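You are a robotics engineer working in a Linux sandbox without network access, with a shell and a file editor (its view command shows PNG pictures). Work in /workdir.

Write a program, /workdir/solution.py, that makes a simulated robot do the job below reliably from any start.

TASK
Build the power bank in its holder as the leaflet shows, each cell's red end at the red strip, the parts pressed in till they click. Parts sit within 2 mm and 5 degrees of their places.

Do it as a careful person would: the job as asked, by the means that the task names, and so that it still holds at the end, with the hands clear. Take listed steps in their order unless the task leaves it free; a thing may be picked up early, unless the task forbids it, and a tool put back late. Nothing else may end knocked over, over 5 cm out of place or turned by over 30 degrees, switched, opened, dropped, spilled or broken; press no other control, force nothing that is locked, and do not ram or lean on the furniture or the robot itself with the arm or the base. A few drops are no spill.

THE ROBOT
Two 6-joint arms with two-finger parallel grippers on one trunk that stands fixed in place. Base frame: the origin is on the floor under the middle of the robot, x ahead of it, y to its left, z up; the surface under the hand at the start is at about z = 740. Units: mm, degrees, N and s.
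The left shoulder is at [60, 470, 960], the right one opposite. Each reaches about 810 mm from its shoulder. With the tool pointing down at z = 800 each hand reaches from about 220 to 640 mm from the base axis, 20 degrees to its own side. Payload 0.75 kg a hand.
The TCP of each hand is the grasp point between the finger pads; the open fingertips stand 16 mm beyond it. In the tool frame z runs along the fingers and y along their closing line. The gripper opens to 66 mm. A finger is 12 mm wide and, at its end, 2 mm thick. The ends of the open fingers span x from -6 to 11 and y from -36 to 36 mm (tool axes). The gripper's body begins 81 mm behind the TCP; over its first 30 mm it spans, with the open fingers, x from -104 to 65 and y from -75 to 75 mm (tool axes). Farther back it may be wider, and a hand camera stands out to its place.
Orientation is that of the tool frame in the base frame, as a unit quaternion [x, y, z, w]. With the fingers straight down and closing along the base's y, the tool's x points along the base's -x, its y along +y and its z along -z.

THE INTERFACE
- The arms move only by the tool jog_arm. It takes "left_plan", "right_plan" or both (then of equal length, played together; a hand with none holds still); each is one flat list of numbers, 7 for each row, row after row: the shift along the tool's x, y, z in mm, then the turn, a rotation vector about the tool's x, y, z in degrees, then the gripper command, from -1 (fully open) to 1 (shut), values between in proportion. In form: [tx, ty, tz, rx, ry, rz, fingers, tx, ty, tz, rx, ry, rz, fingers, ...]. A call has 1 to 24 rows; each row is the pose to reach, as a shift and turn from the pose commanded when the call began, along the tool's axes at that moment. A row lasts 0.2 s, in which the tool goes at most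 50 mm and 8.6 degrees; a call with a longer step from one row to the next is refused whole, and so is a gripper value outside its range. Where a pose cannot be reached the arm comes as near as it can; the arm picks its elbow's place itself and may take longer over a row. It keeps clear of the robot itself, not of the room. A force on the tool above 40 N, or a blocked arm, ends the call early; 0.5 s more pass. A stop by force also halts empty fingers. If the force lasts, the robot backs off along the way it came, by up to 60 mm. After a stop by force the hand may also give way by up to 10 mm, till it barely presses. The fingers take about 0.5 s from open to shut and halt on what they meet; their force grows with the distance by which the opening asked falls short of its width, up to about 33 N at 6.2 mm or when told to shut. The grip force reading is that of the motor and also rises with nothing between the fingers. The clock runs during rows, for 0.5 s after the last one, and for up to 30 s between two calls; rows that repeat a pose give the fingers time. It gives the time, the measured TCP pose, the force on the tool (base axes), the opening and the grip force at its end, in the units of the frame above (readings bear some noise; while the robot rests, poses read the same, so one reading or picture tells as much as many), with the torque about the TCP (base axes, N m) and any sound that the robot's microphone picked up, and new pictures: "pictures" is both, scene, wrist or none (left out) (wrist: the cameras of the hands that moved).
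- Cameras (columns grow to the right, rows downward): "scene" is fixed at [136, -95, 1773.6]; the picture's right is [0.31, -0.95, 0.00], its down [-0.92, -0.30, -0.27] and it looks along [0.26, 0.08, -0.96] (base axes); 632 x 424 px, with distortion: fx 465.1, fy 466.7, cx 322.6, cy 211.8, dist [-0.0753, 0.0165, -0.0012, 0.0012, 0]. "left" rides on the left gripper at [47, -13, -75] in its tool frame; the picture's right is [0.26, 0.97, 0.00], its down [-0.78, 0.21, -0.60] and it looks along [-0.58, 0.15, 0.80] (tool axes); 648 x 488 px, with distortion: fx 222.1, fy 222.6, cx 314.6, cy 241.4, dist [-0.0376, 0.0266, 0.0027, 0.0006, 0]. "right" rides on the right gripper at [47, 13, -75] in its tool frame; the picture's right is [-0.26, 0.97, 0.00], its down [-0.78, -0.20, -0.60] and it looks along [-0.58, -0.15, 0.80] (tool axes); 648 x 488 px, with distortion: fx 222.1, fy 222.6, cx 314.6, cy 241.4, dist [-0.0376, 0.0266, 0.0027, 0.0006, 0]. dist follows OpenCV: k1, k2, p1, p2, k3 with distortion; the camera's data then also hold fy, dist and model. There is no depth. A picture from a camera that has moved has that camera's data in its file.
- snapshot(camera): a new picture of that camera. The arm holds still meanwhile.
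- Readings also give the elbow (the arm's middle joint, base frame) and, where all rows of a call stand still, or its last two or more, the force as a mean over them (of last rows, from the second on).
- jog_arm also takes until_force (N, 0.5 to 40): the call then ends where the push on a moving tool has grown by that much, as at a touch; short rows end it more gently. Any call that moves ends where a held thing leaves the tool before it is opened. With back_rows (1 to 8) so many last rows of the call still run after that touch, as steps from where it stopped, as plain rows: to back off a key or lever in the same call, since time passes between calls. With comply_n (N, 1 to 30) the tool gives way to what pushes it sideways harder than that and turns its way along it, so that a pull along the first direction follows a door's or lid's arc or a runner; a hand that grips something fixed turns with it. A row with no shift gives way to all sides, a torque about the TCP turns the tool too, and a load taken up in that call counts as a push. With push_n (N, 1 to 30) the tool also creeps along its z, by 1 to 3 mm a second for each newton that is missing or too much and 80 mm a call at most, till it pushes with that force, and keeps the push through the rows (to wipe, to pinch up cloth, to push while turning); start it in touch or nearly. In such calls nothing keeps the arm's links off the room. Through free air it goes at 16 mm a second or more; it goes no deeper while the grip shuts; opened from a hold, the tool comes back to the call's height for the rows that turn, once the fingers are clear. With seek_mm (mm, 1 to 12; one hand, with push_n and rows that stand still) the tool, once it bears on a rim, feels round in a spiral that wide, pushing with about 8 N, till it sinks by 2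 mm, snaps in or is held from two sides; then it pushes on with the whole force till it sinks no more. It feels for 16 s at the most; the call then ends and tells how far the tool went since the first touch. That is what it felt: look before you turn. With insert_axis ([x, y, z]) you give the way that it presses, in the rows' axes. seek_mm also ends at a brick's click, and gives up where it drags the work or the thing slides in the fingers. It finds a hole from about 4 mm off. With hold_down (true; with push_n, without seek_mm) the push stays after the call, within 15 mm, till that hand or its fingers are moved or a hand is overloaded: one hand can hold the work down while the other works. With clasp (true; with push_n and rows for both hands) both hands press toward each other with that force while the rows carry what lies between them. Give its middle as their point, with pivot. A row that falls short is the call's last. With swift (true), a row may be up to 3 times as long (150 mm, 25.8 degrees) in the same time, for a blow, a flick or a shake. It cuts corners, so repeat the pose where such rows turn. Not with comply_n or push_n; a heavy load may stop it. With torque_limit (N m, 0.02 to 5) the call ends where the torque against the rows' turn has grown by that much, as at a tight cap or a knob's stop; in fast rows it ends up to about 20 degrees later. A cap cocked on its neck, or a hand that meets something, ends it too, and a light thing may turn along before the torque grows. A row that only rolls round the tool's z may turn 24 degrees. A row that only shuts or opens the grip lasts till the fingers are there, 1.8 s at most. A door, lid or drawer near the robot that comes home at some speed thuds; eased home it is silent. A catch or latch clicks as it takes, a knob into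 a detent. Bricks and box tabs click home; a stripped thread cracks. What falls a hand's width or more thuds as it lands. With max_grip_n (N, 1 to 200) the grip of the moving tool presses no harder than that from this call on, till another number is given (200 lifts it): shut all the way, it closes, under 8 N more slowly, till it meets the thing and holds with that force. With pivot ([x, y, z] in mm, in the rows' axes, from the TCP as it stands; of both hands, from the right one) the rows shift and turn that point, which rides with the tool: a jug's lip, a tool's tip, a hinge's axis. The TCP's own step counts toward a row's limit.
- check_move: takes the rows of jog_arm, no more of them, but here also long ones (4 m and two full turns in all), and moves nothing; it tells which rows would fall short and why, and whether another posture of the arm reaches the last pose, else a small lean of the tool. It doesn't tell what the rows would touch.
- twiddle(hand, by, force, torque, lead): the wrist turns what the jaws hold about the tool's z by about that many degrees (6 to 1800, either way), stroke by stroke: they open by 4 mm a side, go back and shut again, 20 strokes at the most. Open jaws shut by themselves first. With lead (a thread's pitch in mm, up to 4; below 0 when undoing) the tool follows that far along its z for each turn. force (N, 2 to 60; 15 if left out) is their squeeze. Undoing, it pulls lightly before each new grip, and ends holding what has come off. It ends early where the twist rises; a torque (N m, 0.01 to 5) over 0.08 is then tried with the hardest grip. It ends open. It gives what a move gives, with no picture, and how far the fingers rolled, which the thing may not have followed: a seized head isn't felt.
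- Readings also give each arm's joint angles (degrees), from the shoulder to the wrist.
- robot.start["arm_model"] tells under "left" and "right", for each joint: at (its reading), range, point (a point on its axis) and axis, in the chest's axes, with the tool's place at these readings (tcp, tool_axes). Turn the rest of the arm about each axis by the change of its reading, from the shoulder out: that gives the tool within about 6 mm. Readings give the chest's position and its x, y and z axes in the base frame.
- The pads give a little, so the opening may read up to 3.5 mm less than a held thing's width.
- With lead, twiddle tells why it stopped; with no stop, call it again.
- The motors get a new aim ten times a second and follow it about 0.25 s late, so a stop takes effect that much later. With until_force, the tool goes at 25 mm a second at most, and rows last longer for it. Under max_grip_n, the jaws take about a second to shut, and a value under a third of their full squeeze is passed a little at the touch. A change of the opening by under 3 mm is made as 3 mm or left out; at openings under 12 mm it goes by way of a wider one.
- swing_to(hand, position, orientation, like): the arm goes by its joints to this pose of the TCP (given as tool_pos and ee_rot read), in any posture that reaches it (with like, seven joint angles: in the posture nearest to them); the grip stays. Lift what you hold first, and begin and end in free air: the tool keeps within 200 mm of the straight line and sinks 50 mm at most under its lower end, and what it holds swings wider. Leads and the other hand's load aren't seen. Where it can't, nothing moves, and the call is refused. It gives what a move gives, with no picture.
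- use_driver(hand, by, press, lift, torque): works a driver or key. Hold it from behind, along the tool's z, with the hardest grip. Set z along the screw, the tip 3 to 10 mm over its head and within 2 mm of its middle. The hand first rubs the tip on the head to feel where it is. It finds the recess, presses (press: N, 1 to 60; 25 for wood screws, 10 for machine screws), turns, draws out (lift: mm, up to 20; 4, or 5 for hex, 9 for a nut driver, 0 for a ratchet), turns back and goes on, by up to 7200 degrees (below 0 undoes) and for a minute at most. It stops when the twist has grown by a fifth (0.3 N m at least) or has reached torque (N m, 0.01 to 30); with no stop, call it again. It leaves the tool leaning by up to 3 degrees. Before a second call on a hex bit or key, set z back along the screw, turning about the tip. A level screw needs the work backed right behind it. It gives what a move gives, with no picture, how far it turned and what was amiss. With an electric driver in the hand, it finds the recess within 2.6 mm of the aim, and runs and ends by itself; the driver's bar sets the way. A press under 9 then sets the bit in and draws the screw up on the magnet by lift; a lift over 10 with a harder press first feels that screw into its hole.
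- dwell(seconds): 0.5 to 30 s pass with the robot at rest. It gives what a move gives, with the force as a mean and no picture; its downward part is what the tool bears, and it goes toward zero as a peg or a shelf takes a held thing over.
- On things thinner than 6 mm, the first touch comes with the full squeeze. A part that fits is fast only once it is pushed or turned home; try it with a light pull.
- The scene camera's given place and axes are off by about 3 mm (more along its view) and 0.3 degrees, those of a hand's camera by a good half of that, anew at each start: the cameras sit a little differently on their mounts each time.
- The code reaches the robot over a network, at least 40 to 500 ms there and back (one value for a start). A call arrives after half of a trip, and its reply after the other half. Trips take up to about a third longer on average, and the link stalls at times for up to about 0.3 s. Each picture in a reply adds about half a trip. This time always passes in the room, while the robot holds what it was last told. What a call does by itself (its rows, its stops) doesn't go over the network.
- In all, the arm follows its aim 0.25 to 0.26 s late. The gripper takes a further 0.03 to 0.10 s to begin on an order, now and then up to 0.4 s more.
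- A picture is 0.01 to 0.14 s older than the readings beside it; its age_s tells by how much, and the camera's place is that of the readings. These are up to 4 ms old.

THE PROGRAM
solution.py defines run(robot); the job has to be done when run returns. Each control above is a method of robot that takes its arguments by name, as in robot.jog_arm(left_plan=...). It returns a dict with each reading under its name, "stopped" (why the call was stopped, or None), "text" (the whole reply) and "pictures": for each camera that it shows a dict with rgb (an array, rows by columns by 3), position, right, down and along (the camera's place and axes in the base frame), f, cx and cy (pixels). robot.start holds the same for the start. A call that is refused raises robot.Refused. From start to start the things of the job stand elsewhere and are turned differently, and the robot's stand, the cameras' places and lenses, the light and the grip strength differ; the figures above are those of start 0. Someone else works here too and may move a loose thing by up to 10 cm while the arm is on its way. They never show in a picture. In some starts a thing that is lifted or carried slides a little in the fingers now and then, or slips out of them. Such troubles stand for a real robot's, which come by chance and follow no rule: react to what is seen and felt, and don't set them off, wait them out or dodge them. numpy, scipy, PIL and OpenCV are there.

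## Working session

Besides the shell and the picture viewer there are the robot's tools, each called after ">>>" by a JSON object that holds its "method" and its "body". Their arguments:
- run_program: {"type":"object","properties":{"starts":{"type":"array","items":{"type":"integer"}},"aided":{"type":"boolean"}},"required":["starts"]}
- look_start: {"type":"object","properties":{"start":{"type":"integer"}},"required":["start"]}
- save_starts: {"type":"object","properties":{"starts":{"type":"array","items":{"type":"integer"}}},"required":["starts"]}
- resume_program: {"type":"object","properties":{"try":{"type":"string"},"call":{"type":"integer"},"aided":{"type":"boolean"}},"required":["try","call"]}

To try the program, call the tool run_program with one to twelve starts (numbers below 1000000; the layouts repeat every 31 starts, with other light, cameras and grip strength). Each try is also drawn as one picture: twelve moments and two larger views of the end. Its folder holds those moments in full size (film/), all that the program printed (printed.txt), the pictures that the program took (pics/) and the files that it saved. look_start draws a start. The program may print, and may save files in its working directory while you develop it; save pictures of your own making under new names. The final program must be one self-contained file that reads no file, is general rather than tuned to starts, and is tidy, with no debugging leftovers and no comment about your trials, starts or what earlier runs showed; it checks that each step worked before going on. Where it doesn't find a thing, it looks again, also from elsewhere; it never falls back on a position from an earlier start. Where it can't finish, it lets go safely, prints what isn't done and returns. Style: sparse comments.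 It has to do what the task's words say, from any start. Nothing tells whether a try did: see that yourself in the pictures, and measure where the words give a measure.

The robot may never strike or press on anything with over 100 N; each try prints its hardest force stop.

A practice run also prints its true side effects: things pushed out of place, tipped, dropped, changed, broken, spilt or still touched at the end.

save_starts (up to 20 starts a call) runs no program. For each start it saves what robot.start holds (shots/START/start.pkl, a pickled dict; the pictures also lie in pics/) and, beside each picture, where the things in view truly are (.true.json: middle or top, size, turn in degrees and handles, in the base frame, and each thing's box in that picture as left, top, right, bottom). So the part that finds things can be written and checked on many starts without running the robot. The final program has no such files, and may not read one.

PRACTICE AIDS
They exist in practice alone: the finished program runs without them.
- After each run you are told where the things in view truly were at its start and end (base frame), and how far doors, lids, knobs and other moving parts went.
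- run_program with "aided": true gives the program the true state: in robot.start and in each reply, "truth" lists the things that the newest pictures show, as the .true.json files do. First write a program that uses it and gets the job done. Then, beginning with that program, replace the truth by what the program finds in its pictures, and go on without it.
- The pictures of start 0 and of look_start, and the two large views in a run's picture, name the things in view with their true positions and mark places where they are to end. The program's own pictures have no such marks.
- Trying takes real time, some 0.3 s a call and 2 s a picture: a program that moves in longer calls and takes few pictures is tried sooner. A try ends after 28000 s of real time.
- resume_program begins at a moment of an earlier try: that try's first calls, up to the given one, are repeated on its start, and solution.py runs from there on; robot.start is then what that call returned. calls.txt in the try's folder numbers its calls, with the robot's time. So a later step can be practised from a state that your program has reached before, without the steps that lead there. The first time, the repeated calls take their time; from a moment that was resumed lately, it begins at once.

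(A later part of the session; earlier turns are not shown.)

```bash
cd /workdir; cat src/e_parts.py src/b_models.py src/i_lid.py
```

```text
# ---------------------------------------------------------------- the parts: their places and the ways to hold them

def grasps(close, width, tips, tilts, rise=5, cost=0.0):
    """Tool poses in a part's frame that pinch along an axis, tilted about it, with their widths and costs."""
    found = []
    for tip, tilt, flip in itertools.product(np.reshape(tips, (-1, 3)), tilts, SIDES):
        z = turn(close * tilt) @ -Z
        R = np.c_[np.cross(close * flip, z), close * flip, z]
        found.append((pose(tip + Z * rise * abs(np.sin(np.radians(tilt))) - R @ TIP, R), width, cost + abs(tip[0]) / 60))
    return found


def small_grasps(close, width, height):
    tilts = [0, 12, 24, 36, 42, 48, 54, 66, 78, 90, 102, 114, 126, 138, 156, 180]
    return [g for sign in SIDES for tilt in tilts[sign < 0:]
            for g in grasps(close, width, Z * height + turn(close * sign * tilt) @ Z * 1.2 * (tilt > 20), [sign * tilt], 0)]


TILTS = np.arange(-48, 49, 8)
UPRIGHT, ON_FACE, ON_SIDE, UPSIDE_DOWN = (pose(rotation=turn(v)) for v in (0 * X, 90 * X, 90 * Y, 180 * X))
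STRIP_GRIPS = -56, -44, -30, -15, 0, 15, 30, 44, 56
HALF_TURN = [UPRIGHT, flat(0, 0, 0, 180)]


class Kind:
    """A sort of thing: how it looks and may lie, the turns that leave it the same, and the ways to hold it."""

    def __init__(self, name, colour, lies=(UPRIGHT,), symmetries=(UPRIGHT,), grips=(), rests=0, drop=1, entry=1.7, count=1, turn=180):
        self.name, self.shape, self.entry, self.count, self.turn = name, SHAPES[name], entry, count, turn
        self.step = np.clip(np.sort(self.shape.high - self.shape.low)[1] / 4, 3, 14)
        self.marks, self.sketch = Marks(self.shape, colour, 140, 1.5 + self.step / 3), Marks(self.shape, colour, 30, 1.5 + self.step)
        self.lies, self.symmetries, self.rests, self.drop = np.array(lies), np.array(symmetries), lies[:rests], drop
        self.grips, self.widths, self.costs = (np.array([g[k] for g in grips]) for k in range(3))
        self.axis, self.thin = {'cell': X, 'button': Z}.get(name), bool(self.shape.high[1] < 2)
        self.nose, self.small = 8 * (name == 'cell'), bool(self.shape.radius < 20)

    def likes(self, T, other):
        """The pose that looks the same as T and is turned least from another."""
        options = T @ self.symmetries
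        if self.axis is not None:
            options = [S @ pose(rotation=turn(self.axis * twist_about(inv(S) @ other, self.axis))) for S in options]
        return min(options, key=lambda S: gap(S, other)[1])


def twist_about(T, axis):
    q = Rotation.from_matrix(T[:3, :3]).as_quat()
    return wrap(2 * np.degrees(np.arctan2(q[:3] @ axis, q[3])))


def plate(name, colour, thickness, places):
    return Kind(name, colour, (UPRIGHT, ON_FACE), HALF_TURN, grasps(Y, thickness, [(x, 0, 10.5) for x in places], TILTS), drop=3, entry=9, turn=90)


KINDS = {kind.name: kind for kind in (
    Kind('holder', AMBER, turn=30), Kind('long tray', PALE, turn=45), Kind('short tray', PALE, turn=60), Kind('lid', STEEL),
    Kind('cell', MINT, symmetries=[pose(rotation=turn(X * a)) for a in (0, -10, 10, -20, 20, -30, 30)],
         grips=grasps(Y, 18, [(x, 0, -3) for x in (-24, -12, 0, 12, 24)], TILTS, 4), rests=1, drop=10, entry=16, count=6),
    Kind('charger', GREEN, grips=grasps(X, 34.1, (0, -7.5, 5), TILTS), rests=1),
    plate('red strip', RED, 2, STRIP_GRIPS), plate('white strip', WHITE, 2, STRIP_GRIPS),
    plate('guard', BLUE, 3, (-23, -12, 0, 12, 23)),
    Kind('torch', YELLOW, (UPRIGHT, ON_SIDE, ON_FACE, UPSIDE_DOWN), HALF_TURN, small_grasps(X, 10, 7) + small_grasps(Y, 12, 7), 3),
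    Kind('button', ORANGE, (UPRIGHT, ON_FACE),
         [flat(0, 0, 0, yaw) @ end for yaw in range(0, 360, 15) for end in (UPRIGHT, shifted(UPSIDE_DOWN, 17 * Z))], small_grasps(X, 9, 8.5), 2),
    Kind('gauge', WHITE, (UPRIGHT, ON_FACE, ON_SIDE, UPSIDE_DOWN), HALF_TURN, small_grasps(X, 26, 8) + small_grasps(Y, 11, 8), 2))}
LEVELS = {SHAPES['long tray']: [6], SHAPES['short tray']: [6, 15], SHAPES['lid']: [13], SHAPES['shell']: [FLOOR, 26]}
RACKS = {'charger': ('short tray', flat(45, -47.5, 15, -4)), 'guard': ('short tray', flat(73.5, 35.7, 6, 90)),
         'red strip': ('long tray', flat(118, 0, 6, 90)), 'white strip': ('long tray', flat(72, 0, 6, 90))}
TRAYS = SHAPES['long tray'], SHAPES['short tray']
BOARD = flat(0, POCKET, FLOOR + 0.5, 0)
STEPS = [('charger', BOARD)] + [(name, BOARD @ flat(*SOCKETS[name][:2], 2.5, 0)) for name in ('torch', 'gauge', 'button')] + \
        [('guard', flat(0, SLOT, FLOOR, 0)), ('red strip', flat(34.1, 20.7, FLOOR, 90)), ('white strip', flat(-34.1, 20.7, FLOOR, 90))] + \
        [('cell', flat(0, y, FLOOR + 9, 0)) for y in BAYS[::-1]] + [('lid', flat(0, 0, 25.9, 0))]


class Part(Body):
    def __init__(self, name, T):
        super().__init__(SHAPES[name], T)
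        self.name, self.kind, self.symmetries = name, KINDS[name], KINDS[name].symmetries
        self.seated, self.score, self.failures = False, 0, 0

    @property
    def foot(self):
        return apply(self.T, self.shape.points)[:, 2].min()


def resting(shape, T, level):
    """The pose raised or lowered till the shape stands on a level."""
    return shifted(T, Z * (level - apply(T, shape.points)[:, 2].min()))


def levelled(part):
    """The pose of a small part set square on the face that it nearly lies on."""
    axis = max(part.T[:3, :3].T if part.kind.axis is None else [part.T[:3, :3] @ part.kind.axis], key=lambda v: abs(v[2]))
    square = Z * np.sign(axis[2]) if abs(axis[2]) > 0.55 else axis * (1, 1, 0)
    return turned(part.T, unit(np.cross(axis, square)) * angle_between(axis, square), part.middle)


# ---------------------------------------------------------------- finding things in pictures

def borne(points, supports, level):
    """Which of the points have something right under them at a level, and room above."""
    def distances(z):
        p = np.c_[points, np.full(len(points), z)]
        return np.min([np.full(len(p), z - TABLE)] + [b.shape.distances(apply(inv(b.T), p)) for b in supports], 0)
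    return (distances(level) < 3) & (distances(level + 3) > -2)


def levels_of(supports):
    return {TABLE} | {round(b.T[2, 3] + h) for b in supports for h in LEVELS.get(b.shape, [])}


def lowered(part, view, level):
    """The part's pose moved along the line of sight till it stands on a level."""
    ray = part.middle - view.T[:3, 3]
    return shifted(part.T, ray / ray[2] * (level - part.foot))


def candidates(kind, lies, views, supports, region, limit):
    """Rough poses at which a thing's colours agree with the views, the best first."""
    shape, marks, step, poses = kind.shape, kind.marks, kind.step, []
    yaws = np.linspace(-180, 180, int(np.clip(6 * shape.radius / step, 12, 60)), endpoint=False)
    turns = np.array([flat(0, 0, 0, yaw) for yaw in yaws if abs(yaw) <= kind.turn])
    pixels = [np.argwhere(v.likeness(marks.colours[0])[::2, ::2] > 0.5)[:, ::-1] * 2 for v in views]
    levels = levels_of([] if shape in TRAYS else supports)
    for lie, level, stand in itertools.product(lies, levels, (0, 20) if kind.name == 'lid' else (0,)):
        T = resting(shape, lie, level + stand)
        middle = apply(T, shape.middle)
        seeds = np.vstack([np.zeros((0, 3))] + [v.on_level(p, middle[2]) for v, p in zip(views, pixels) if len(p)])
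        seeds = np.rint(seeds[region(seeds), :2] / step).astype(int)
        votes = np.zeros((512, 512), np.float32)
        np.add.at(votes, tuple(seeds.T + 200), 1)
        votes = cv2.blur(votes, (9, 9) if kind.name == 'holder' else (3, 3))
        seeds = np.argwhere(votes > 0.15)
        seeds = (seeds[np.argsort(-votes[tuple(seeds.T)])] - 200) * step
        seeds = seeds[borne(seeds, supports, level)][:1500]
        found = np.tile(turns @ shifted(T, -middle * (1, 1, 0)), (len(seeds), 1, 1, 1))
        found[..., :2, 3] += seeds[:, None]
        poses.append(found.reshape(-1, 4, 4))
    poses, rng = np.concatenate(poses), np.random.default_rng(0)
    for body, u in itertools.product(supports, (-0.7, 0, 0.7)):
        spine = apply(inv(body.T), apply(poses, shape.middle + X * u * shape.high[0]))
        near = np.flatnonzero(((spine > body.shape.low - 5) & (spine < body.shape.high + 5)).all(1))
        poses = np.delete(poses, near[body.shape.distances(spine[near]) < min(shape.high - shape.middle) - 5], 0)
    for pattern in (kind.sketch, marks):
        poses = poses[np.argsort(-pattern.agreement(poses, views)[0])[:1500]]
    poses = distinct(kind, poses, 3 * limit + 6)
    for size in (0.7, 0.5, 0.35, 0.2) if len(poses) else ():
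        steps = rng.normal(size=(50, 4)) * size * (step, step, 2.5, yaws[1] - yaws[0]) * (np.arange(50) > 0)[:, None]
        slides = rng.normal(size=50) * size * shape.high[0] / 7 * (np.arange(50) % 2)
        tried = np.array([[shifted(turned(T, Z * s[3], apply(T, shape.middle)), s[:3] + T[:3, 0] * (1, 1, 0) * slide)
                           for s, slide in zip(steps, slides)] for T in poses])
        score = marks.agreement(tried.reshape(-1, 4, 4), views)[0].reshape(len(poses), -1)
        poses = tried[np.arange(len(poses)), score.argmax(1)][np.argsort(-score.max(1))]
    return distinct(kind, poses, limit)


def distinct(kind, poses, limit):
    """The first of the poses that differ from one another."""
    kept = []
    while len(poses) and len(kept) < limit:
        kept.append(poses[0])
        near = norm(apply(poses, kind.shape.middle) - apply(poses[0], kind.shape.middle)) < max(6, kind.shape.radius / 3)
        same = (poses[0] @ kind.symmetries)[:, None, :3, :3]
        alike = (poses[:, :3, :3] * same).sum((2, 3)).max(0) > 1 + 2 * np.cos(np.radians(30))
        poses = poses[~(near & alike)]
    return np.array(kept)


def refine(part, views, others, size=3.0, reaches=(10, 5, 3), gripping=False):
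    """Fits a lying thing in several views, as the last of them sees it, and gives it a score."""
    lean = size / 2 if gripping else 2 * size if part.shape.radius < 70 else size / 4
    if part.kind.small:  # its lean cannot be told well enough from pictures
        part.T, lean = levelled(part), 0
    shifts, axes = size, np.diag([lean, lean, min(3 * size, 60 * size / part.shape.radius)])
    if gripping and part.kind.thin:  # edge-on, little but its heading and its place across can be told
        shifts, axes = part.T[:3, :3].T * [[size / 8], [size], [size / 8]], part.T[None, :3, 2] * size / 2
    if part.kind.axis is not None:
        along = part.T[:3, :3] @ part.kind.axis
        axes = (axes - np.outer(axes @ along, along)).round(6)
    for body in others:
        body.fitted = False
    part.fitted = True
    seeing = [v for v in views if part.kind.marks.agreement(part.T[None], [v])[1][0] > 0.15]
    starts = [v.T for v in seeing]
    Fit([(v, [part] + others) for v in seeing],
        [freedom([part], part.middle, shifts, axes)] + [freedom([v], v.T[:3, 3], 0.002 * norm(v.T[:3, 3] - part.middle), 0.1) for v in seeing], reaches, 250)
    weights = (0.3, 0.8) if part.name == 'white strip' else (1, 0.5)  # in shade it has the colour of its tray
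    part.score = np.dot(weights, (part.kind.marks.agreement(part.T[None], views)[0][0], share(part)))
    if seeing:
        part.T = starts[-1] @ inv(seeing[-1].T) @ part.T
    for view, T in zip(seeing, starts):
        view.T = T
    if part.kind.thin and part.T[2, 2] > 0.95:  # a slight lean is hard to see, and the fingers take it out
        part.T = turned(part.T, -part.T[:3, 0] * np.degrees(np.arcsin(part.T[2, 1])), apply(part.T, 13 * Z))


def search(name, views, others, region, wanted=1, lies=None, hints=()):
    """The likeliest places of a kind of thing, fitted and scored, the best first."""
    kind = KINDS[name]
    for view in views if region or hints else ():
        view.cover(others)
    rough = candidates(kind, kind.lies if lies is None else lies, views, others, region, wanted + 2) if region else []
    found = [Part(name, T) for T in [*hints, *rough]]
    for k, part in enumerate(found):
        refine(part, views, others)
        part.score += 0.2 * (k < len(hints))
    return sorted((p for p in found if p.score > 0.5 + 0.2 * kind.small and share(p) > (0.55 if name == 'white strip' else 0.25)), key=lambda p: -p.score)


# ---------------------------------------------------------------- the things of the job

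MAT, PALE, BLACK, AMBER, INK = (78, 130, 133), (180, 179, 172), (66, 65, 65), (165, 120, 60), (35, 36, 36)
GREEN, CREAM, STEEL, BLUE, RED = (70, 115, 78), (215, 208, 185), (178, 178, 179), (60, 78, 145), (210, 82, 72)
MINT, YELLOW, ORANGE, WHITE = (82, 172, 120), (215, 200, 70), (215, 130, 65), (230, 229, 222)
MIRROR, CHIP, GOLD = (110, 140, 140), (80, 78, 80), (190, 160, 100)
SIDEWAYS = pose(rotation=turn(Y * 90))
SIDES = (-1, 1)
FLOOR = 18.0
BAYS = 75.7 - 22 * np.arange(6)
SLOT, POCKET = -49.05, -70.6
SOCKETS = {'torch': (26.0, -3.83, 5.3, 6.3), 'gauge': (0.0, 7.6, 13.3, 5.75), 'button': (-24.85, 7.09, 4.8, 4.8)}


def holder_shape():
    """The origin is on the table, and the charger's pocket lies toward -y."""
    s = [prism(rounded(49.5, 109.4, 5.6), 0, 4.9, BLACK), box(-43.5, 43.5, -96.1, 96.1, 4.9, 15.5, AMBER)]
    for a in SIDES:
        s.append(box(-40, 40, a * 92.8, a * 96.1, 15.5, 20.8, AMBER))
        for b in SIDES:
            s += [prism(circle(a * 42.8, b * 103.35, 3.2, 12), 4.9, 5, WHITE), box(a * 40, a * 43.5, b * 46, b * 96.1, 15.5, 20.8, AMBER)]
    return Shape(s)


def shell_shape():
    outline = rounded(38.8, 91.7, 4.5)
    s = [prism(outline, 15.5, FLOOR, BLACK), box(-30.3, 30.3, SLOT - 1.8, SLOT + 1.8, FLOOR, FLOOR + 0.1, INK)]
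    for a in SIDES:
        s += [prism([p for p in outline if a * p[0] > 35.6] + [(a * 35.56, b * 91.3) for b in SIDES], FLOOR, 25.2, BLACK),
              prism([(b * x, a * y) for b in SIDES for x, y in ((35.56, 88.5), (35.56, 91.3), (34.3, 91.7))], FLOOR, 25.2, BLACK),
              box(a * 35.56, a * 36.5, -86.4, 86.4, 25.2, 27.6, BLACK), box(-33.7, 33.7, a * 88.5, a * 89.2, 25.2, 27.6, BLACK),
              box(-35.56, 35.56, SLOT + a * 1.8, SLOT + a * 4.4, FLOOR, 26.2, BLACK),
              box(a * 30.3, a * 35.56, SLOT - 1.8, SLOT + 1.8, FLOOR, 26.2, BLACK),
              box(a * 33.2, a * 34.7, POCKET - 16.8, POCKET + 16.4, FLOOR, 19.9, BLACK)]
        s += [box(a * 15, a * 33.2, POCKET - 0.2 + b * 15.15, POCKET - 0.2 + b * 16.6, FLOOR, 19.9, BLACK) for b in SIDES]
    for y in BAYS:
        s += [box(20.35, 27.35, y - 1, y + 1, FLOOR, FLOOR + 0.05, RED), box(22.85, 24.85, y - 3.5, y + 3.5, FLOOR, FLOOR + 0.06, RED),
              box(-24.75, -23, y - 3.55, y + 3.55, FLOOR, FLOOR + 0.05, PALE), box(-32.6, 32.6, y + 9.5, y + 12.5, FLOOR, 26.2, BLACK)]
    return Shape(s)


def charger_shape():
    s = [box(-32.85, 32.85, -14.8, 14.8, 0, 2.5, GREEN), box(-28.65, -21.25, -11.55, -4.15, 2.5, 5.5, CHIP)]
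    s += [box(a * 4.72, a * 17.07, -14.2, -0.68, 2.5, 7.7, STEEL) for a in SIDES]
    return Shape(s + [wall for socket in SOCKETS.values() for wall in rim(*socket, 1.22, 2.5, 4.2, CREAM)])


def guard_shape():
    return Shape([box(-30, 30, -1.4, 1.4, 0, 17, BLUE)] +
                 [box(x - 2.55, x + 2.55, -1.5, 1.5, 10.6, 15.5, CHIP) for x in (-18, -9, 9, 18)] +
                 [box(x - 1.1, x + 1.1, -1.5, 1.5, 1.6, 5.6, GOLD) for x in range(-12, 13, 6)])


def strip_shape(colour):
    return Shape([box(-65, 65, -1, 1, 0, 17, colour)] +
                 [prism(circle(x, 9, 4.5, 12), -1.2, 1.2, STEEL, pose(rotation=turn(X * 90))) for x in range(-55, 56, 22)])


def cell_shape():
    return Shape([prism(circle(0, 0, radius, n), a, b, colour, SIDEWAYS) for radius, n, a, b, colour in (
        (9, 24, -32.4, 24.6, MINT), (9, 24, 24.6, 32, RED), (7.4, 16, -32.5, -32.4, MIRROR), (7, 16, 32, 32.1, PALE))])


def lid_shape():
    return Shape([prism(rounded(39, 92, 5.3), 0, 13, STEEL), prism(circle(-25.1, -63.9, 5, 16), 13, 13.1, ORANGE),
                  prism(circle(26.3, -75, 4.1, 16), 13, 13.1, WHITE), box(-13, 13, -69.3, -57.5, 13, 13.1, INK)])


def tray_shape(half_x, blocks):
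    """A tray with its rails and stands, each given by its middle, half size and top."""
    return Shape([prism(rounded(half_x - 0.3, 84.7, 7), 0, 6, PALE)] +
                 [box(x - a, x + a, y - b, y + b, 6, top, PALE, True) for x, y, a, b, top in blocks])


def finger_shape(side):
    """One finger in the tool's frame when the gripper is shut."""
    def section(z, x0, x1, y0, y1):
        return [(x, side * y, z) for x in (x0, x1) for y in (y0, y1)]
    middle, knee = section(-38, -21.75, 18.5, 5.45, 25.55), section(-58, -27, 27, 7.6, 37.6)
    return Shape([Solid(section(16, -2.2, 7.7, 0, 1.9) + middle, INK),
                  Solid(middle + section(-49, -27, 27, 6.8, 36.8) + knee, INK, True),
                  Solid(section(-58, -19, 19, 7.6, 40) + section(-85, -19, 19, 9, 40), INK, True)], 2.5)


SHAPES = {'holder': holder_shape(), 'shell': shell_shape(), 'charger': charger_shape(), 'guard': guard_shape(), 'cell': cell_shape(), 'lid': lid_shape(),
          'long tray': tray_shape(150, [(x, y + s * 8, 23, 1.3, 9) for x in (-104, -6) for y in (-54, 0, 54) for s in SIDES] +
                                  [(x + s * 3.2, y, 2, 5, 12) for x in (72, 118) for y in (-44, 44) for s in SIDES]),
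          'short tray': tray_shape(100, [(73.5 + s * 3.8, y, 2, 5, 12) for y in (16, 55.5) for s in SIDES] +
                                   [(0, 54, 10.5, 4.3, 11), (-60, -25, 4, 4.8, 11), (-66, 45, 3, 3, 11), (46, -48, 24, 10, 15)]),
          'red strip': strip_shape(RED), 'white strip': strip_shape(WHITE),
          'gauge': Shape([box(-13, 13, -5.4, 5.4, 0, 16, WHITE), box(-12.2, 12.2, -4.9, 4.9, 16, 16.1, INK)]),
          'torch': Shape([box(-5, 5, -5.95, 5.95, 0, 13.75, YELLOW), prism(circle(0, 0, 4, 16), 13.75, 14, MIRROR)]),
          'button': Shape([Solid([(*c, z) for r, z in ((4, 0), (4.5, 0.5), (4.5, 16.5), (4, 17)) for c in circle(0, 0, r)], ORANGE)])}
FINGERS = [finger_shape(side) for side in SIDES]
PALM = Shape([box(-40, 40, -75, 75, -150, -81, INK, True), box(-104, 0, -28, 28, -140, -81, INK, True),
              box(30, 65, -32, 32, -110, -68, INK, True), box(-40, 40, -45, 45, -235, -150, INK, True)], 12)


# ---------------------------------------------------------------- the lid, which is too wide for one hand

CLASP = 6.0
STAND = Shape([box(-32, 32, -77, 77, -20, 11, PALE, True)], 20)


def clasp_for(bench, arm, lid, places):
    """The tool's pose in the lid's frame with the pad of the outer finger on the arm's own end of the lid."""
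    options, around = [], bench.obstacles(lid)
    for tilt, lean, flip in itertools.product(range(16, 48, 4), range(-24, 25, 4), SIDES):
        z = turn(-Y * lean) @ turn(-X * tilt * arm.sign) @ -Z
        x = unit(np.cross(z, Y)) * flip
        R = np.c_[x, np.cross(z, x), z]
        T = pose((0, 92 * arm.sign, 6) - R @ (TIP + Y * OPEN / 2 * np.sign(R[1, 1]) * arm.sign), R)
        options.append((strain(arm.joints_for(places @ T)).max() + (lean / 10) ** 2 + ((tilt - 15) / 15) ** 2 + (x[0] < 0), T))
    for cost, T in sorted(options, key=lambda option: option[0]):
        hands = [hand(P @ T, OPEN) for P in places]
        if np.isfinite(cost) and all(clearance(h[2:], around) > 5 and clearance(h[:2], around) > 1 for h in hands):
            return T
    raise GiveUp('the lid cannot be reached')


def carry(holds, poses, step=8, pictures='wrist', free=True):
    """Takes both hands through poses of the lid."""
    paths = {arm: [arm.tool] + [T @ hold for T in poses] for arm, hold in holds.items()}
    counts = [int(max(max(np.divide(gap(*tools[k:k + 2]), (step, 3))) for tools in paths.values())) + 2 for k in range(len(poses))]
    move({arm: arm.joints_for(np.array([blend(A, B, u) for A, B, n in zip(tools, tools[1:], counts) for u in np.arange(1, n + 1) / n]))
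          for arm, tools in paths.items()}, pictures, free, 2)


def find_lid(bench, lid, holds, marks=()):
    """Fits the lid between the hands, corrects their poses by the marks, and gives their poses in its frame."""
    views, bodies = [bench.view(arm) for arm in bench.arms], bench.scene([lid, *marks])
    cameras = [view.T for view in views]
    T = blend(*(arm.tool @ inv(hold) for arm, hold in holds.items()), 0.5)
    span, own = bench.arms[0].tip - bench.arms[1].tip, np.subtract(*(apply(T @ hold, TIP) for hold in holds.values()))
    lid.T = turned(T, np.degrees(np.cross(unit(own), unit(span))), apply(T, lid.shape.middle))
    for size in (1.5, 4):
        freedoms = [freedom([view], arm.tip, 0.9, 0.3) for view, arm in zip(views, bench.arms)]
        freedoms += [freedom([lid], lid.middle, size, lid.T[:3, :3].T * [[size / 2], [1.5 * size], [size / 2]])]
        freedoms += [freedom(views + [lid], lid.middle, 2, 0.6)] * bool(marks)
        Fit([(view, bodies) for view in views], freedoms, (int(10 * size), 8, 3))
        if share(lid) > 0.55:
            for arm, view, camera in zip(bench.arms, views, cameras):
                arm.local = view.T @ inv(camera) @ arm.local
            return {arm: inv(lid.T) @ arm.tool for arm in bench.arms}
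    raise Setback('the lid is not between the hands')


def bear(bench, lid, force):
    """Changes the force with which the hands press on the lid's ends."""
    aims = {}
    for arm in bench.arms:
        push = -lid.T[:3, 1] * arm.sign * force
        aims[arm] = arm.aim + np.outer(np.r_[np.linspace(0, 1, 8)[1:], 1], arm.give(arm.q, push - arm.push))
        arm.push = push
    send(aims, 'wrist')


def lay_lid(bench, lid, place):
    """Carries the lid between both hands and sets it on the shell."""
    places = np.array([lid.T, flat(*lid.T[:2, 3], place[2, 3] + 28, heading(lid.T[:3, 0])), shifted(place, Z * 28), place])
    holds, marks = {arm: clasp_for(bench, arm, lid, places) for arm in bench.arms}, bench.landmarks()

    def backed(distance):
        return {arm: shifted(hold, Y * arm.sign * distance) for arm, hold in holds.items()}
    for arm in sorted(bench.arms, key=lambda arm: -arm.q[1]):
        arm.grip = OPEN
        bench.travel(arm, shifted(lid.T @ backed(10)[arm], Z * 30), 'wrist')
        if not take_bearing(bench, arm, [lid], 4):
            raise Setback('the lid is not where it was')
    carry(backed(6), [lid.T])
    if not all([take_bearing(bench, arm, [lid]) for arm in bench.arms]):
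        raise Setback('the lid is not where it was')
    for distance in (3, 2.5, 0):
        carry(backed(distance), [lid.T], 2, 'none', distance > 0)
    bear(bench, lid, CLASP)
    holds = find_lid(bench, lid, holds)
    if abs(lid.T[2, 3] - TABLE - 20) < 4 and gap(lid.T, place)[0] > 50:
        bench.stands.append(Body(STAND, lid.T))
    carry(holds, [shifted(lid.T, Z * 18), places[1]], 5)
    holds = find_lid(bench, lid, holds)
    carry(holds, [places[2]], 10)
    for height in (16, 8, 6, 6, 6, 6):
        holds = find_lid(bench, lid, holds, marks)
        off = overhang(lid, place)
        if np.abs(off[:, :2]).max() < 1.3 and off[:, 2].max() < 10:
            break
        carry(holds, [shifted(place, Z * height)], 3)
    carry(holds, [place], 2, free=False)
    holds = find_lid(bench, lid, holds, marks)
    bear(bench, lid, 0)
    carry(backed(10), [lid.T, shifted(lid.T, Z * 28)], 4, 'none', False)


def overhang(lid, place):
    """How far the lid's two ends are from their places."""
    ends = np.outer(SIDES, Y * 90)
    return apply(inv(place) @ lid.T, ends) - ends


def inspect_lid(bench, lid):
    view = bench.look(lid.middle, 150, X - Z)
    camera, bench.shell.T = view.T, bench.holder.T
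    Fit([(view, bench.scene([lid, bench.shell, bench.holder]))],
        [freedom([view], lid.middle, 3, 1), freedom([lid], lid.middle, (2.5, 2.5, 1), (0.5, 1, 1.5)),
         freedom([bench.shell], bench.shell.middle, (0.5, 0.5, 0), (0, 0, 0.25))], (20, 8, 4, 3))
    if share(lid) < 0.5:
        raise Setback('the lid is not on the shell')


def wipe(bench, lid, side, end):
    """Tips a corner of the lid that hangs over down beside the shell's lip, and draws it in against that."""
    corner, inner = apply(lid.T, [(side * 29, end * 82, 13), (0, end * 53, 13)])
    arm, T = pressing(bench, [corner, inner])
    T = touch(bench, arm, T, [lid])
    for arm.push, shift in ((-4 * Z, 0), (2 * unit(inner - corner) - 4 * Z, 0.8)):
        glide(arm, shifted(T, (inner - corner) * shift), step=3, free=False)
    arm.push = np.zeros(3)
    rise(arm, 20)


def close(bench, lid, place):
    """Gets the lid onto the shell, squares it up and presses it home."""
    if np.abs(overhang(lid, bench.shell.T @ place)).max() > 9:
        lay_lid(bench, lid, bench.shell.T @ place)
    wiped = 0
    for attempt in range(9):
        inspect_lid(bench, lid)
        off = overhang(lid, bench.shell.T @ place)
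        if np.abs(off).max() > 9:
            break
        if np.abs(off[:, :2]).max() > 0.9 and wiped < 2 or attempt and not wiped:
            end = int(off[:, 1].mean() > 0) if abs(off[:, 1].mean()) > 0.7 else np.abs(off[:, 0]).argmax()
            wipe(bench, lid, np.sign(off[end, 0]), SIDES[end])
            wiped += 1
        elif press(bench, *pressing(bench, [apply(lid.T, Z * 13)]), [lid]):
            lid.seated = True
            return
        else:
            wiped = 0
    raise Setback('the lid does not click')
```

```bash
cd /workdir; cat src/f_bench.py src/a_geom.py
```

```text
# ---------------------------------------------------------------- the bench: what is where, and moving about

PARK = np.array([0, -10, 115, 0, 65, 0.0])
DOWN = np.diag([-1.0, 1, -1])
BEHIND = Shape([Solid([(x + 0.4 * z, y, z) for x in (215, 400) for y in (-600, 900) for z in (0, 300)], PALE, True)], 400)
STANCES = np.array([turn(Z * swing) @ turn(-Y * tilt) @ DOWN @ turn(Z * roll)
                    for swing in (0, -30, 30, -60, 60) for tilt in range(0, 55, 9) for roll in range(0, 360, 15)])
BESIDE = Shape([box(-300, 215, 530, 900, 0, 90, PALE, True)], 400)


def strain(q):
    """How awkward a posture is; endless where the joints do not allow it."""
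    waist, shoulder, elbow, forearm, wrist, roll = np.moveaxis(q, -1, 0)
    reach = UPPER * np.sin(np.radians(shoulder + KINK)) + FORE * np.sin(np.radians(shoulder + elbow))
    from_trunk = np.hypot(60 + reach * np.cos(np.radians(waist)), 470 - reach * np.abs(np.sin(np.radians(waist))))
    excesses = (58 - elbow) / 12, (42 - elbow) / 3, (28 - wrist) / 8, (shoulder - 62) / 4, (abs(roll) - 158) / 8, abs(forearm) / 70, (240 - from_trunk) / 12
    return np.where(((q > LOWEST) & (q < HIGHEST)).all(-1) & (from_trunk > 200), (np.maximum(excesses, 0) ** 2).sum(0), np.inf)


def pointed(arm, tip, tilt, roll=0.0, swing=0.0):
    """The tool with its tips at a point, leaning away from the shoulder."""
    R = turn(Z * (heading(np.asarray(tip) - arm.shoulder) + swing)) @ turn(-Y * tilt) @ DOWN @ turn(Z * (roll + swing))
    return pose(tip - R @ TIP, R)


def lowest(bodies):
    return min(apply(b.T, b.shape.points)[:, 2].min() for b in bodies)


class Bench:
    def __init__(self, robot):
        self.robot, self.arms = robot, [Arm(robot, 'left'), Arm(robot, 'right')]
        self.holder, self.shell = (Body(SHAPES[name], flat(520, 0, TABLE, 0)) for name in ('holder', 'shell'))
        self.parts, self.stands, self.sightings, self.witness = [], [], [], None

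    def other(self, arm):
        return self.arms[arm is self.arms[0]]

    def named(self, name):
        return next((p for p in self.parts if p.name == name), None)

    def things(self, but=None):
        return [self.holder, self.shell] + [p for p in self.parts if p is not but and all(p is not arm.held for arm in self.arms)]

    def landmarks(self, part=None):
        """The things to steer by at the holder, first the one that takes a part."""
        marks = [self.shell, self.holder] + [p for p in self.parts if p.seated]
        return sorted(marks, key=lambda b: not (part and part.name in SOCKETS and b.shape is SHAPES['charger']))

    def obstacles(self, but=None):
        return self.things(but) + self.stands + [Body(BEHIND, self.holder.T), Body(BESIDE, self.holder.T)]

    def loaded(self, arm, T):
        return hand(T, max(arm.opening, arm.grip)) + ([Body(arm.held.shape, T @ arm.hold)] if arm.held else [])

    def way(self, arm, q):
        """A joint path to q that arches over what is in between."""
        around = self.obstacles() + self.loaded(self.other(arm), self.other(arm).tool)

        def room(posture):
            bodies = self.loaded(arm, arm.tool_at(posture))
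            return min(clearance(bodies, around, 20), lowest(bodies) - TABLE - 14)
        ends = room(arm.q) - 2, room(q) - 2
        far, angle = gap(arm.tool, arm.tool_at(q))
        u = np.linspace(0, 1, int(max(far / 30, angle / 6, np.abs(q - arm.q).max() / 6)) + 4)[1:]
        u = (u + u * u * (3 - 2 * u)) / 2
        need = np.minimum(18, np.minimum(ends[0] + 2 * far * u, ends[1] + 2 * far * (1 - u)))
        best = None
        for lift, fold in ((0, 0), (3, 0), (6, 0), (10, 4), (15, 10), (22, 20), (32, 30)):
            path = arm.q + np.outer(u, q - arm.q) + np.outer(np.sin(np.pi * u).clip(0) ** 0.7, (0, -lift - fold / 2, fold, 0, 0, 0))
            worst = min(room(p) - n for p, n in zip(path, need))
            if best is None or worst > best[0]:
                best = worst, path
            if worst >= 0:
                break
        return best[1]

    def travel(self, arm, goal, pictures='none'):
        q = arm.joints_for(goal) if np.ndim(goal) == 2 else goal
        if not np.isfinite(strain(q)):
            raise Setback('a pose is out of reach')
        if norm(arm.tool_at(q)[:3, 3] - arm.tool[:3, 3]) > 90:
            arm.local = np.eye(4)
        return move({arm: self.way(arm, q)}, pictures, wait=2)

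    def park(self, arm):
        self.witness = None
        q = np.r_[PARK[:5], np.clip(arm.q[5], -150, 150)]
        if np.abs(q - arm.q).max() > 5:
            self.travel(arm, q)

    def viewpoint(self, arm, target, distance, direction, busy=()):
        """The cost and the posture at which the camera sees a point clear of the fingers, looking about along a direction."""
        R = np.tile(turn(Z * heading(target - arm.shoulder)) @ STANCES, (3, 1, 1))
        rays, farther = R @ arm.mount[:3, :3] @ unit(np.array([0, -0.4, 1])), np.repeat([0, 20, 45], len(STANCES))
        T = np.tile(np.eye(4), (len(R), 1, 1))
        T[:, :3, :3], T[:, :3, 3] = R, target - rays * (distance + farther)[:, None] - R @ arm.mount[:3, 3]
        q, around = arm.joints_for(T), self.obstacles()
        cost = strain(q) + (norm(rays - unit(direction)) / 0.25) ** 2 + np.abs(q - arm.q).max(1) / 100 + farther / 20
        outline = np.vstack([apply(b.T, b.shape.points) for b in hand(np.eye(4), arm.grip)])
        cost[(T[:, 2, :3] @ outline.T).min(1) + T[:, 2, 3] < TABLE + 22] = np.inf
        for k in np.argsort(cost)[:200]:
            bodies = hand(T[k], arm.grip)
            if np.isfinite(cost[k]) and clearance(bodies, around, 11) > 10 and clearance(bodies, busy, 26) > 25:
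                return cost[k], q[k]
        return np.inf, None

    def view(self, arm):
        other = self.other(arm)
        if arm.side not in arm.reply.get('pictures', {}) or arm.reply['t'] < other.reply['t']:
            reply = self.robot.snapshot(camera=arm.side)
            arm.reply = dict(arm.reply, t=max(arm.reply['t'], other.reply['t']), pictures=reply['pictures'])
            for listener in self.arms:
                listener.listen(reply)
        hands = hand(arm.tool, arm.opening)[:2] + hand(other.tool, other.opening)
        view = View(arm.reply['pictures'][arm.side], arm.camera_at(arm.q), arm.gain, hands)
        arm.gain, view.arm, view.q = view.gain, arm, arm.q
        return view

    def look(self, target, distance, direction=-Z, arms=None):
        """A view of a point, taken by the arm that does it best."""
        arms = arms or [arm for arm in self.arms if not arm.held]
        options = [(*self.viewpoint(arm, np.array(target, float), distance, direction), arm) for arm in arms]
        _, q, arm = min(options, key=lambda option: option[0] + 2 * (option[2].q[1] < 0))
        if q is None:
            raise Setback('no posture gives a view')
        self.park(self.other(arm))
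        self.travel(arm, q, 'wrist')
        return self.view(arm)

    def scene(self, fitted):
        """All things, with only the given ones fitted."""
        for arm in self.arms:
            if arm.held:
                arm.held.T = arm.tool @ arm.hold
        bodies = [self.holder, self.shell] + self.parts
        for body in bodies:
            body.fitted = body in fitted
        return bodies

    # ------------------------------------------------------------ calibration

    def find_mount(self, arm):
        """Finds the camera's place on the hand from the outlines of the fingers."""
        views = []
        for arm.grip in (24, 45, OPEN):
            send({arm: [arm.aim] * 3}, 'wrist')
            views.append(View(arm.reply['pictures'][arm.side], arm.mount, fingers=hand(np.eye(4), arm.opening, True)[:2]))
        Fit([(view, []) for view in views], [freedom(views, arm.mount[:3, 3], 2, 0.2)], (12, 5, 3))
        arm.mount = views[0].T

    def find_holder(self):
        for arm, y in itertools.product(self.arms, (0, 120, -120)):
            view = self.look((490, y, TABLE), 290, arms=[arm])
            view.cover([])
            kind = KINDS['holder']
            places = candidates(kind, kind.lies, [view], [], lambda p: norm(p[:, :2] - (500, 0)) < 300, 3)
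            if self.sight(arm, [flat(*T[:2, 3], TABLE, heading(T[:3, 0])) for T in places]):
                self.holder.T = view.T @ self.sightings[0][2]
                self.holder.T = flat(*self.holder.T[:2, 3], TABLE, heading(self.holder.T[:3, 0]))
                return self.calibrate()
        raise GiveUp('the holder was not found')

    def sight(self, arm, guesses=None):
        """Fits the holder in the arm's picture, to learn from it where the arm truly is."""
        view, place, fits = self.view(arm), self.holder.T, []
        starts = {mover: mover.T for mover in [view] + view.fingers}
        size, reaches = ((2.5, 0.8), (12, 5, 3)) if guesses is None else ((10, 3), (30, 12, 6, 3))
        for T in [place] if guesses is None else [G @ pose(Y * bays * 22) for G in guesses for bays in range(-2, 3)]:
            self.holder.T = self.shell.T = T
            fit = Fit([(view, self.scene([self.holder, self.shell]))],
                      [freedom(list(starts), arm.tip, *size), freedom([self.shell], self.shell.middle, (0.4, 0.4, 0), (0, 0, 0.2))], reaches)
            if share(self.holder) > 0.5 and self.holder.support + self.shell.support > 300:
                fits.append((share(self.holder) + share(self.shell), self.sighting(fit, view)))
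            for mover, start in starts.items():
                mover.T = start
        self.holder.T = self.shell.T = place
        if fits:
            self.sightings.append(max(fits, key=lambda fit: fit[0])[1])
        return bool(fits)

    def sighting(self, fit, view):
        doubt = fit.doubt(view, self.holder.middle) + np.diag([0.3] * 3 + [0.15] * 3) ** 2
        return view.arm, view.q, inv(view.T) @ self.holder.T, np.linalg.inv(np.linalg.cholesky(doubt))

    def sight_afar(self, views):
        """Carries the calibration farther out by way of the trays and the lid."""
        for name in ('long tray', 'short tray', 'lid'):
            self.seek(name, views)
        for part in self.parts:
            part.T = flat(*part.T[:2, 3], TABLE if part.shape in TRAYS else part.T[2, 3], heading(part.T[:3, 0]))
        bodies = self.scene(self.things())
        freedoms = [freedom([view] + view.fingers, view.T[:3, 3], 4, 1) for view in views]
        for view, free in zip(views, freedoms):
            Fit([(view, bodies)], [free], (14, 6))
        freedoms += [freedom([p], p.middle, (5, 5, 3 * (p.shape not in TRAYS)), (0, 0, 2)) for p in self.parts]
        fit, before = Fit([(view, bodies) for view in views], freedoms, (7, 5, 3), 400), self.holder.T
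        self.sightings += [self.sighting(fit, view) for view in views]
        self.calibrate()
        for mover in self.parts + views + [finger for view in views for finger in view.fingers]:
            mover.T = self.holder.T @ inv(before) @ mover.T

    def calibrate(self):
        """Adjusts the arms' errors and the holder's place to all sightings of the holder."""
        count, start = len(ERROR_SIZES), self.holder.T
        groups = [[np.array(column) for column in zip(*(s[1:] for s in self.sightings if s[0] is arm))] for arm in self.arms]

        def holder_at(x):
            return start @ flat(30 * x[-3], 30 * x[-2], 0, 5 * x[-1])

        def misses(x):
            found = [x]
            for k, (arm, group) in enumerate(zip(self.arms, groups)):
                if group:
                    q, relative, weight = group
                    E = arm.camera_at(q, x[k * count:(k + 1) * count] * ERROR_SIZES) @ relative @ inv(holder_at(x))
                    miss = np.c_[apply(E, self.holder.middle) - self.holder.middle, turn_of(E)]
                    found.append((weight @ miss[..., None]).ravel())
            return np.concatenate(found)
        x = np.r_[np.concatenate([arm.error / ERROR_SIZES for arm in self.arms]), 0, 0, 0]
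        for _ in range(3):
            r = misses(x)
            J = np.array([(misses(x + 1e-3 * d) - r) / 1e-3 for d in np.eye(len(x))]).T
            w = np.where(np.arange(len(r)) < len(x), 1, (1 + (r / 4) ** 2) ** -0.25)
            x = x - np.linalg.lstsq(J * w[:, None], r * w, rcond=None)[0]
        for k, arm in enumerate(self.arms):
            arm.error = x[k * count:(k + 1) * count] * ERROR_SIZES
        self.holder.T = self.shell.T = holder_at(x)

    def tour(self, arm):
        """Looks at the holder in several postures."""
        self.park(self.other(arm))
        stops = (-150, 0, 130), (-90, 30, 90), (-30, -30, 110), (30, 25, 90), (90, -30, 80), (150, 10, 100)
        for roll, swing, height in stops[::1 if arm.q[5] < 0 else -1]:
            tip = self.holder.middle + Z * (height - 15) - unit(self.holder.middle - arm.shoulder) * (1, 1, 0) * (20 + 60 * (abs(roll) < 60))
            options = np.array([arm.joints_for(pointed(arm, tip, tilt, roll, swing * s)) for tilt in range(10, 55, 5) for s in (1, 0.5, 0)])
            cost = strain(options) + np.arange(len(options)) * 0.1 + np.arange(len(options)) % 3
            if np.isfinite(cost.min()):
                self.travel(arm, options[cost.argmin()], 'wrist')
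                if self.sight(arm, [self.holder.T] if sum(s[0] is arm for s in self.sightings) < 3 else None):
                    self.calibrate()

    # ------------------------------------------------------------ keeping track of the loose things

    def region(self, name):
        """Where on the table a kind of thing is looked for; the neighbour's kit and the leaflet lie beyond."""
        x, y = self.holder.T[:2, 3]
        return lambda p: (p[:, 0] > 240) & (p[:, 0] < x + 210) & (p[:, 1] > y - 470) & (p[:, 1] < y + (540 if name == 'cell' else 345))

    def take_stock(self, views):
        """Checks the known things against the views and looks in them for the missing ones."""
        for part in [p for p in self.things()[2:] if not p.seated]:
            others, T = self.things(part), part.T
            for view in views:
                view.cover(others)
            if part.kind.marks.agreement(T[None], views)[1][0] > 0.5:
                refine(part, views, others, 2)
                if part.score < 0.35:
                    self.parts.remove(part)
        for name in list(KINDS)[1:]:
            self.seek(name, views)

    def seek(self, name, views):
        kind, (tray, rack) = KINDS[name], RACKS.get(name, (None, None))
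        while wanted := kind.count - sum(p.name == name for p in self.parts):
            found = search(name, views, self.things(), None, hints=[p.T @ rack for p in self.parts if p.name == tray])
            count = len(self.parts)
            for part in found or search(name, views, self.things(), self.region(name), wanted, kind.lies[:2]):
                others = [b for b in self.things() if b.shape not in TRAYS]
                if len(self.parts) < count + wanted and min(clearance([part], others, 1) + 5, *(b.distance(part.middle[None], 1) for b in others)) > 0:
                    self.parts.append(part)
            if len(self.parts) == count:
                return

    def examine(self, part):
        """Looks closely at a part, from several sides where its top has to be told; false if it is not there."""
        kind, others, middle = part.kind, self.things(part), part.middle
        facing = part.T[:3, 1] * np.sign(part.T[0, 1]) * kind.thin
        view = self.look(middle, 105 + part.shape.radius / 2, facing - Z)
        found = search(part.name, [view], others, lambda p: norm((p - middle)[:, :2]) < 25 + part.shape.radius / 2, hints=[part.T])
        if found and 'strip' in part.name:  # its contacts look alike
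            found = search(part.name, [view], others, None, hints=[found[0].T @ pose(X * shift) for shift in (0, -22, 22, -44, 44)])
        if not found:
            return False
        part.T = found[0].T
        if kind.small:
            level = min((z for z in levels_of(others) if borne(part.middle[None, :2], others, z)[0]), key=lambda z: abs(z - part.foot), default=part.foot)
            part.T = lowered(part, view, level)
            if part.name != 'button':
                self.find_top(part, view, level)
        return True

    def find_top(self, part, view, level):
        """Tells by looks from several sides which way round a block lies."""
        kind, others, yaw = part.kind, self.things(part), heading(max(part.T[:2, :3].T, key=norm))
        ways = [Part(part.name, flat(0, 0, 0, yaw + quarter) @ lie) for lie in kind.lies for quarter in range(0, 360, 90)]
        ways = [w for k, w in enumerate(ways) if all(gap(kind.likes(v.T, w.T), w.T)[1] > 5 for v in ways[:k])]
        totals, faced = np.zeros(len(ways)), []
        while True:
            for way in ways:
                way.T = shifted(way.T, part.middle - way.middle)
                way.T = lowered(way, view, level)
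                refine(way, [view], others, 1.5, (8, 4, 3))
            totals += [way.score - 0.1 * (way.T[2, 2] < -0.5) for way in ways]
            order = np.argsort(-totals)
            part.T = ways[order[0]].T
            if len(faced) > 3 or faced and totals[order[0]] - totals[order[1]] > 0.25:
                return
            sides = [ways[k].T[:3, 2] * (1, 1, 0) for k in order] + [X, Y, -X, -Y]
            faced.append(next(unit(s) for s in sides if norm(s) > 0.5 and all(unit(s) @ f < 0.7 for f in faced)))
            view = self.look(part.middle, 105, -faced[-1] - Z)
            view.cover(others)
            refine(part, [view], others, 3, (16, 6, 3))

    def look_round(self, point):
        self.take_stock([self.look(point, 190, np.r_[slant, -1]) for slant in ((0.5, 0.3), (0, -0.3))])

    def survey(self, slant=(0, 0)):
        views = []
        for arm, (x, y) in itertools.product(self.arms, ((110, 40), (90, 230), (-120, 260), (-140, 40))):
            with contextlib.suppress(Setback):
                views.append(self.look(self.holder.T[:3, 3] + (x, y * arm.sign, 0), 230, np.r_[slant, -1], None if arm.held else [arm]))
        return views
"""Builds the power bank in its holder with two soft arms, guided by the hand cameras."""
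import contextlib
import functools
import itertools

import cv2
import numpy as np
from scipy.spatial import ConvexHull
from scipy.spatial.transform import Rotation

TABLE = 740.0
X, Y, Z = np.eye(3)


# ---------------------------------------------------------------- poses

def turn(vector):
    """Rotation matrix of a rotation vector in degrees."""
    return cv2.Rodrigues(np.radians(np.asarray(vector, float)))[0]


def turn_of(matrix):
    return Rotation.from_matrix(matrix[..., :3, :3]).as_rotvec(degrees=True)


def pose(position=(0, 0, 0), rotation=np.eye(3)):
    T = np.eye(4)
    T[:3, :3], T[:3, 3] = rotation, position
    return T


def flat(x, y, z, yaw):
    return pose((x, y, z), turn(Z * yaw))


def inv(T):
    return pose(-T[:3, :3].T @ T[:3, 3], T[:3, :3].T)


def apply(T, points):
    """One pose applied to many points, or many poses to one point."""
    return np.asarray(points, float) @ np.swapaxes(T[..., :3, :3], -1, -2) + T[..., :3, 3]


def turned(T, vector, about):
    R = turn(vector)
    return pose(about - R @ about, R) @ T


def shifted(T, shift):
    return pose(shift) @ T


def screw(twist):
    """Rigid motion of a twist (shift at the origin, turn in radians)."""
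    v, w = twist[:3], twist[3:]
    a = np.linalg.norm(w) + 1e-9
    wv = np.cross(w, v)
    shift = v + wv * 2 * (np.sin(a / 2) / a) ** 2 + np.cross(w, wv) * ((a - np.sin(a)) / a ** 3 if a > 1e-3 else 1 / 6)
    return pose(shift, cv2.Rodrigues(w)[0])


def norm(v):
    return np.linalg.norm(v, axis=-1)


def unit(v):
    return v / (norm(v)[..., None] + 1e-12)


def heading(v):
    return np.degrees(np.arctan2(v[1], v[0]))


def wrap(angle):
    return (angle + 180) % 360 - 180


def angle_between(a, b):
    return np.degrees(np.arccos(np.clip(unit(a) @ unit(b), -1, 1)))


def gap(A, B):
    """Distance and angle between two poses."""
    return norm(A[:3, 3] - B[:3, 3]), norm(turn_of(inv(A) @ B))


def blend(A, B, u):
    return pose(A[:3, 3] + u * (B[:3, 3] - A[:3, 3]), A[:3, :3] @ turn(u * turn_of(inv(A) @ B)))


# ---------------------------------------------------------------- shapes

class Solid:
    """A convex piece of a thing. Quiet pieces hide what is behind them but give no edges."""

    def __init__(self, points, colour, quiet=False):
        self.points, self.colour, self.quiet = np.asarray(points, float), colour, quiet
        self.hull = hull = ConvexHull(self.points)
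        same = np.abs(hull.equations[:, None] - hull.equations).max(2) < 1e-5
        first, face = np.unique(same.argmax(1), return_inverse=True)
        self.normals, self.offsets = hull.equations[first, :3], hull.equations[first, 3]
        self.edges = [(*np.delete(hull.simplices[i], k), face[i], face[j])
                      for i, row in enumerate(hull.neighbors) for k, j in enumerate(row) if i < j and face[i] != face[j]]


def prism(outline, z0, z1, colour, frame=np.eye(4), quiet=False):
    return Solid(apply(frame, [(x, y, z) for z in (z0, z1) for x, y in outline]), colour, quiet)


def box(x0, x1, y0, y1, z0, z1, colour, quiet=False):
    return prism([(x0, y0), (x1, y0), (x1, y1), (x0, y1)], z0, z1, colour, quiet=quiet)


def circle(x, y, radius, n=20):
    a = np.arange(n) * 2 * np.pi / n
    return np.c_[x + radius * np.cos(a), y + radius * np.sin(a)]


def rounded(half_x, half_y, radius):
    a = np.radians((np.arange(4)[:, None] * 90 + np.linspace(0, 90, 5)).ravel())
    sx, sy = np.repeat([1, -1, -1, 1], 5), np.repeat([1, 1, -1, -1], 5)
    return np.c_[sx * (half_x - radius) + radius * np.cos(a), sy * (half_y - radius) + radius * np.sin(a)]


def rim(x, y, half_x, half_y, wall, z0, z1, colour):
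    """Four walls round an opening."""
    a, b = half_x + wall, half_y + wall
    return [box(x + s * half_x, x + s * a, y - b, y + b, z0, z1, colour) for s in (-1, 1)] + \
           [box(x - half_x, x + half_x, y + s * half_y, y + s * b, z0, z1, colour) for s in (-1, 1)]


class Shape:
    def __init__(self, solids, grain=5):
        self.solids = solids
        self.planes = np.vstack([np.c_[s.normals, s.offsets] for s in solids])
        self.first_plane = np.cumsum([0] + [len(s.offsets) for s in solids])[:-1]
        self.skin = np.unique(np.vstack([np.linspace(s.points[a], s.points[b], int(norm(s.points[a] - s.points[b]) / grain) + 2)
                                         for s in solids for a, b, _, _ in s.edges]).round(1), axis=0)
        self.points = np.vstack([s.points for s in solids])
        self.first = np.cumsum([0] + [len(s.points) for s in solids])[:-1]
        self.low, self.high = self.points.min(0), self.points.max(0)
        self.middle, self.radius = (self.low + self.high) / 2, norm(self.high - self.low) / 2
        rows = []
        for k, s in enumerate(solids):
            for a, b, f, g in [] if s.quiet else s.edges:
                n = int(norm(s.points[a] - s.points[b]) / 8) + 1
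                rows += [(k, self.first[k] + a, self.first[k] + b, i / n, (i + 1) / n, *s.normals[f], *s.normals[g])
                         for i in range(n)]
        rows = np.array(rows).reshape(-1, 11)
        self.owner, self.ends = rows[:, 0].astype(int), rows[:, 1:3].astype(int)
        self.span, self.n1, self.n2 = rows[:, 3:5], rows[:, 5:8], rows[:, 8:]
        a, b = self.points[self.ends[:, 0]], self.points[self.ends[:, 1]]
        self.a, self.b = a + (b - a) * self.span[:, :1], a + (b - a) * self.span[:, 1:]
        self.sharp = (self.n1 * self.n2).sum(1) < 0.85

    def distances(self, points):
        """How far each point is from the shape, below zero inside."""
        return np.maximum.reduceat(points @ self.planes[:, :3].T + self.planes[:, 3], self.first_plane, axis=1).min(1)


class Body:
    """A shape at a pose. Only fitted bodies give edges to a fit."""

    def __init__(self, shape, T, fitted=True):
        self.shape, self.T, self.fitted = shape, T, fitted
        self.support = self.seen = 0

    @property
    def middle(self):
        return apply(self.T, self.shape.middle)

    def distance(self, points, far):
        s, p = self.shape, apply(inv(self.T), points)
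        return s.distances(p[((p > s.low - far) & (p < s.high + far)).all(1)]).min(initial=far)


def clearance(these, those, far=6.0):
    least = far
    for a, b in itertools.product(these, those):
        if norm(a.middle - b.middle) < a.shape.radius + b.shape.radius + far:
            least = min(least, a.distance(apply(b.T, b.shape.skin), far), b.distance(apply(a.T, a.shape.skin), far))
    return least
```

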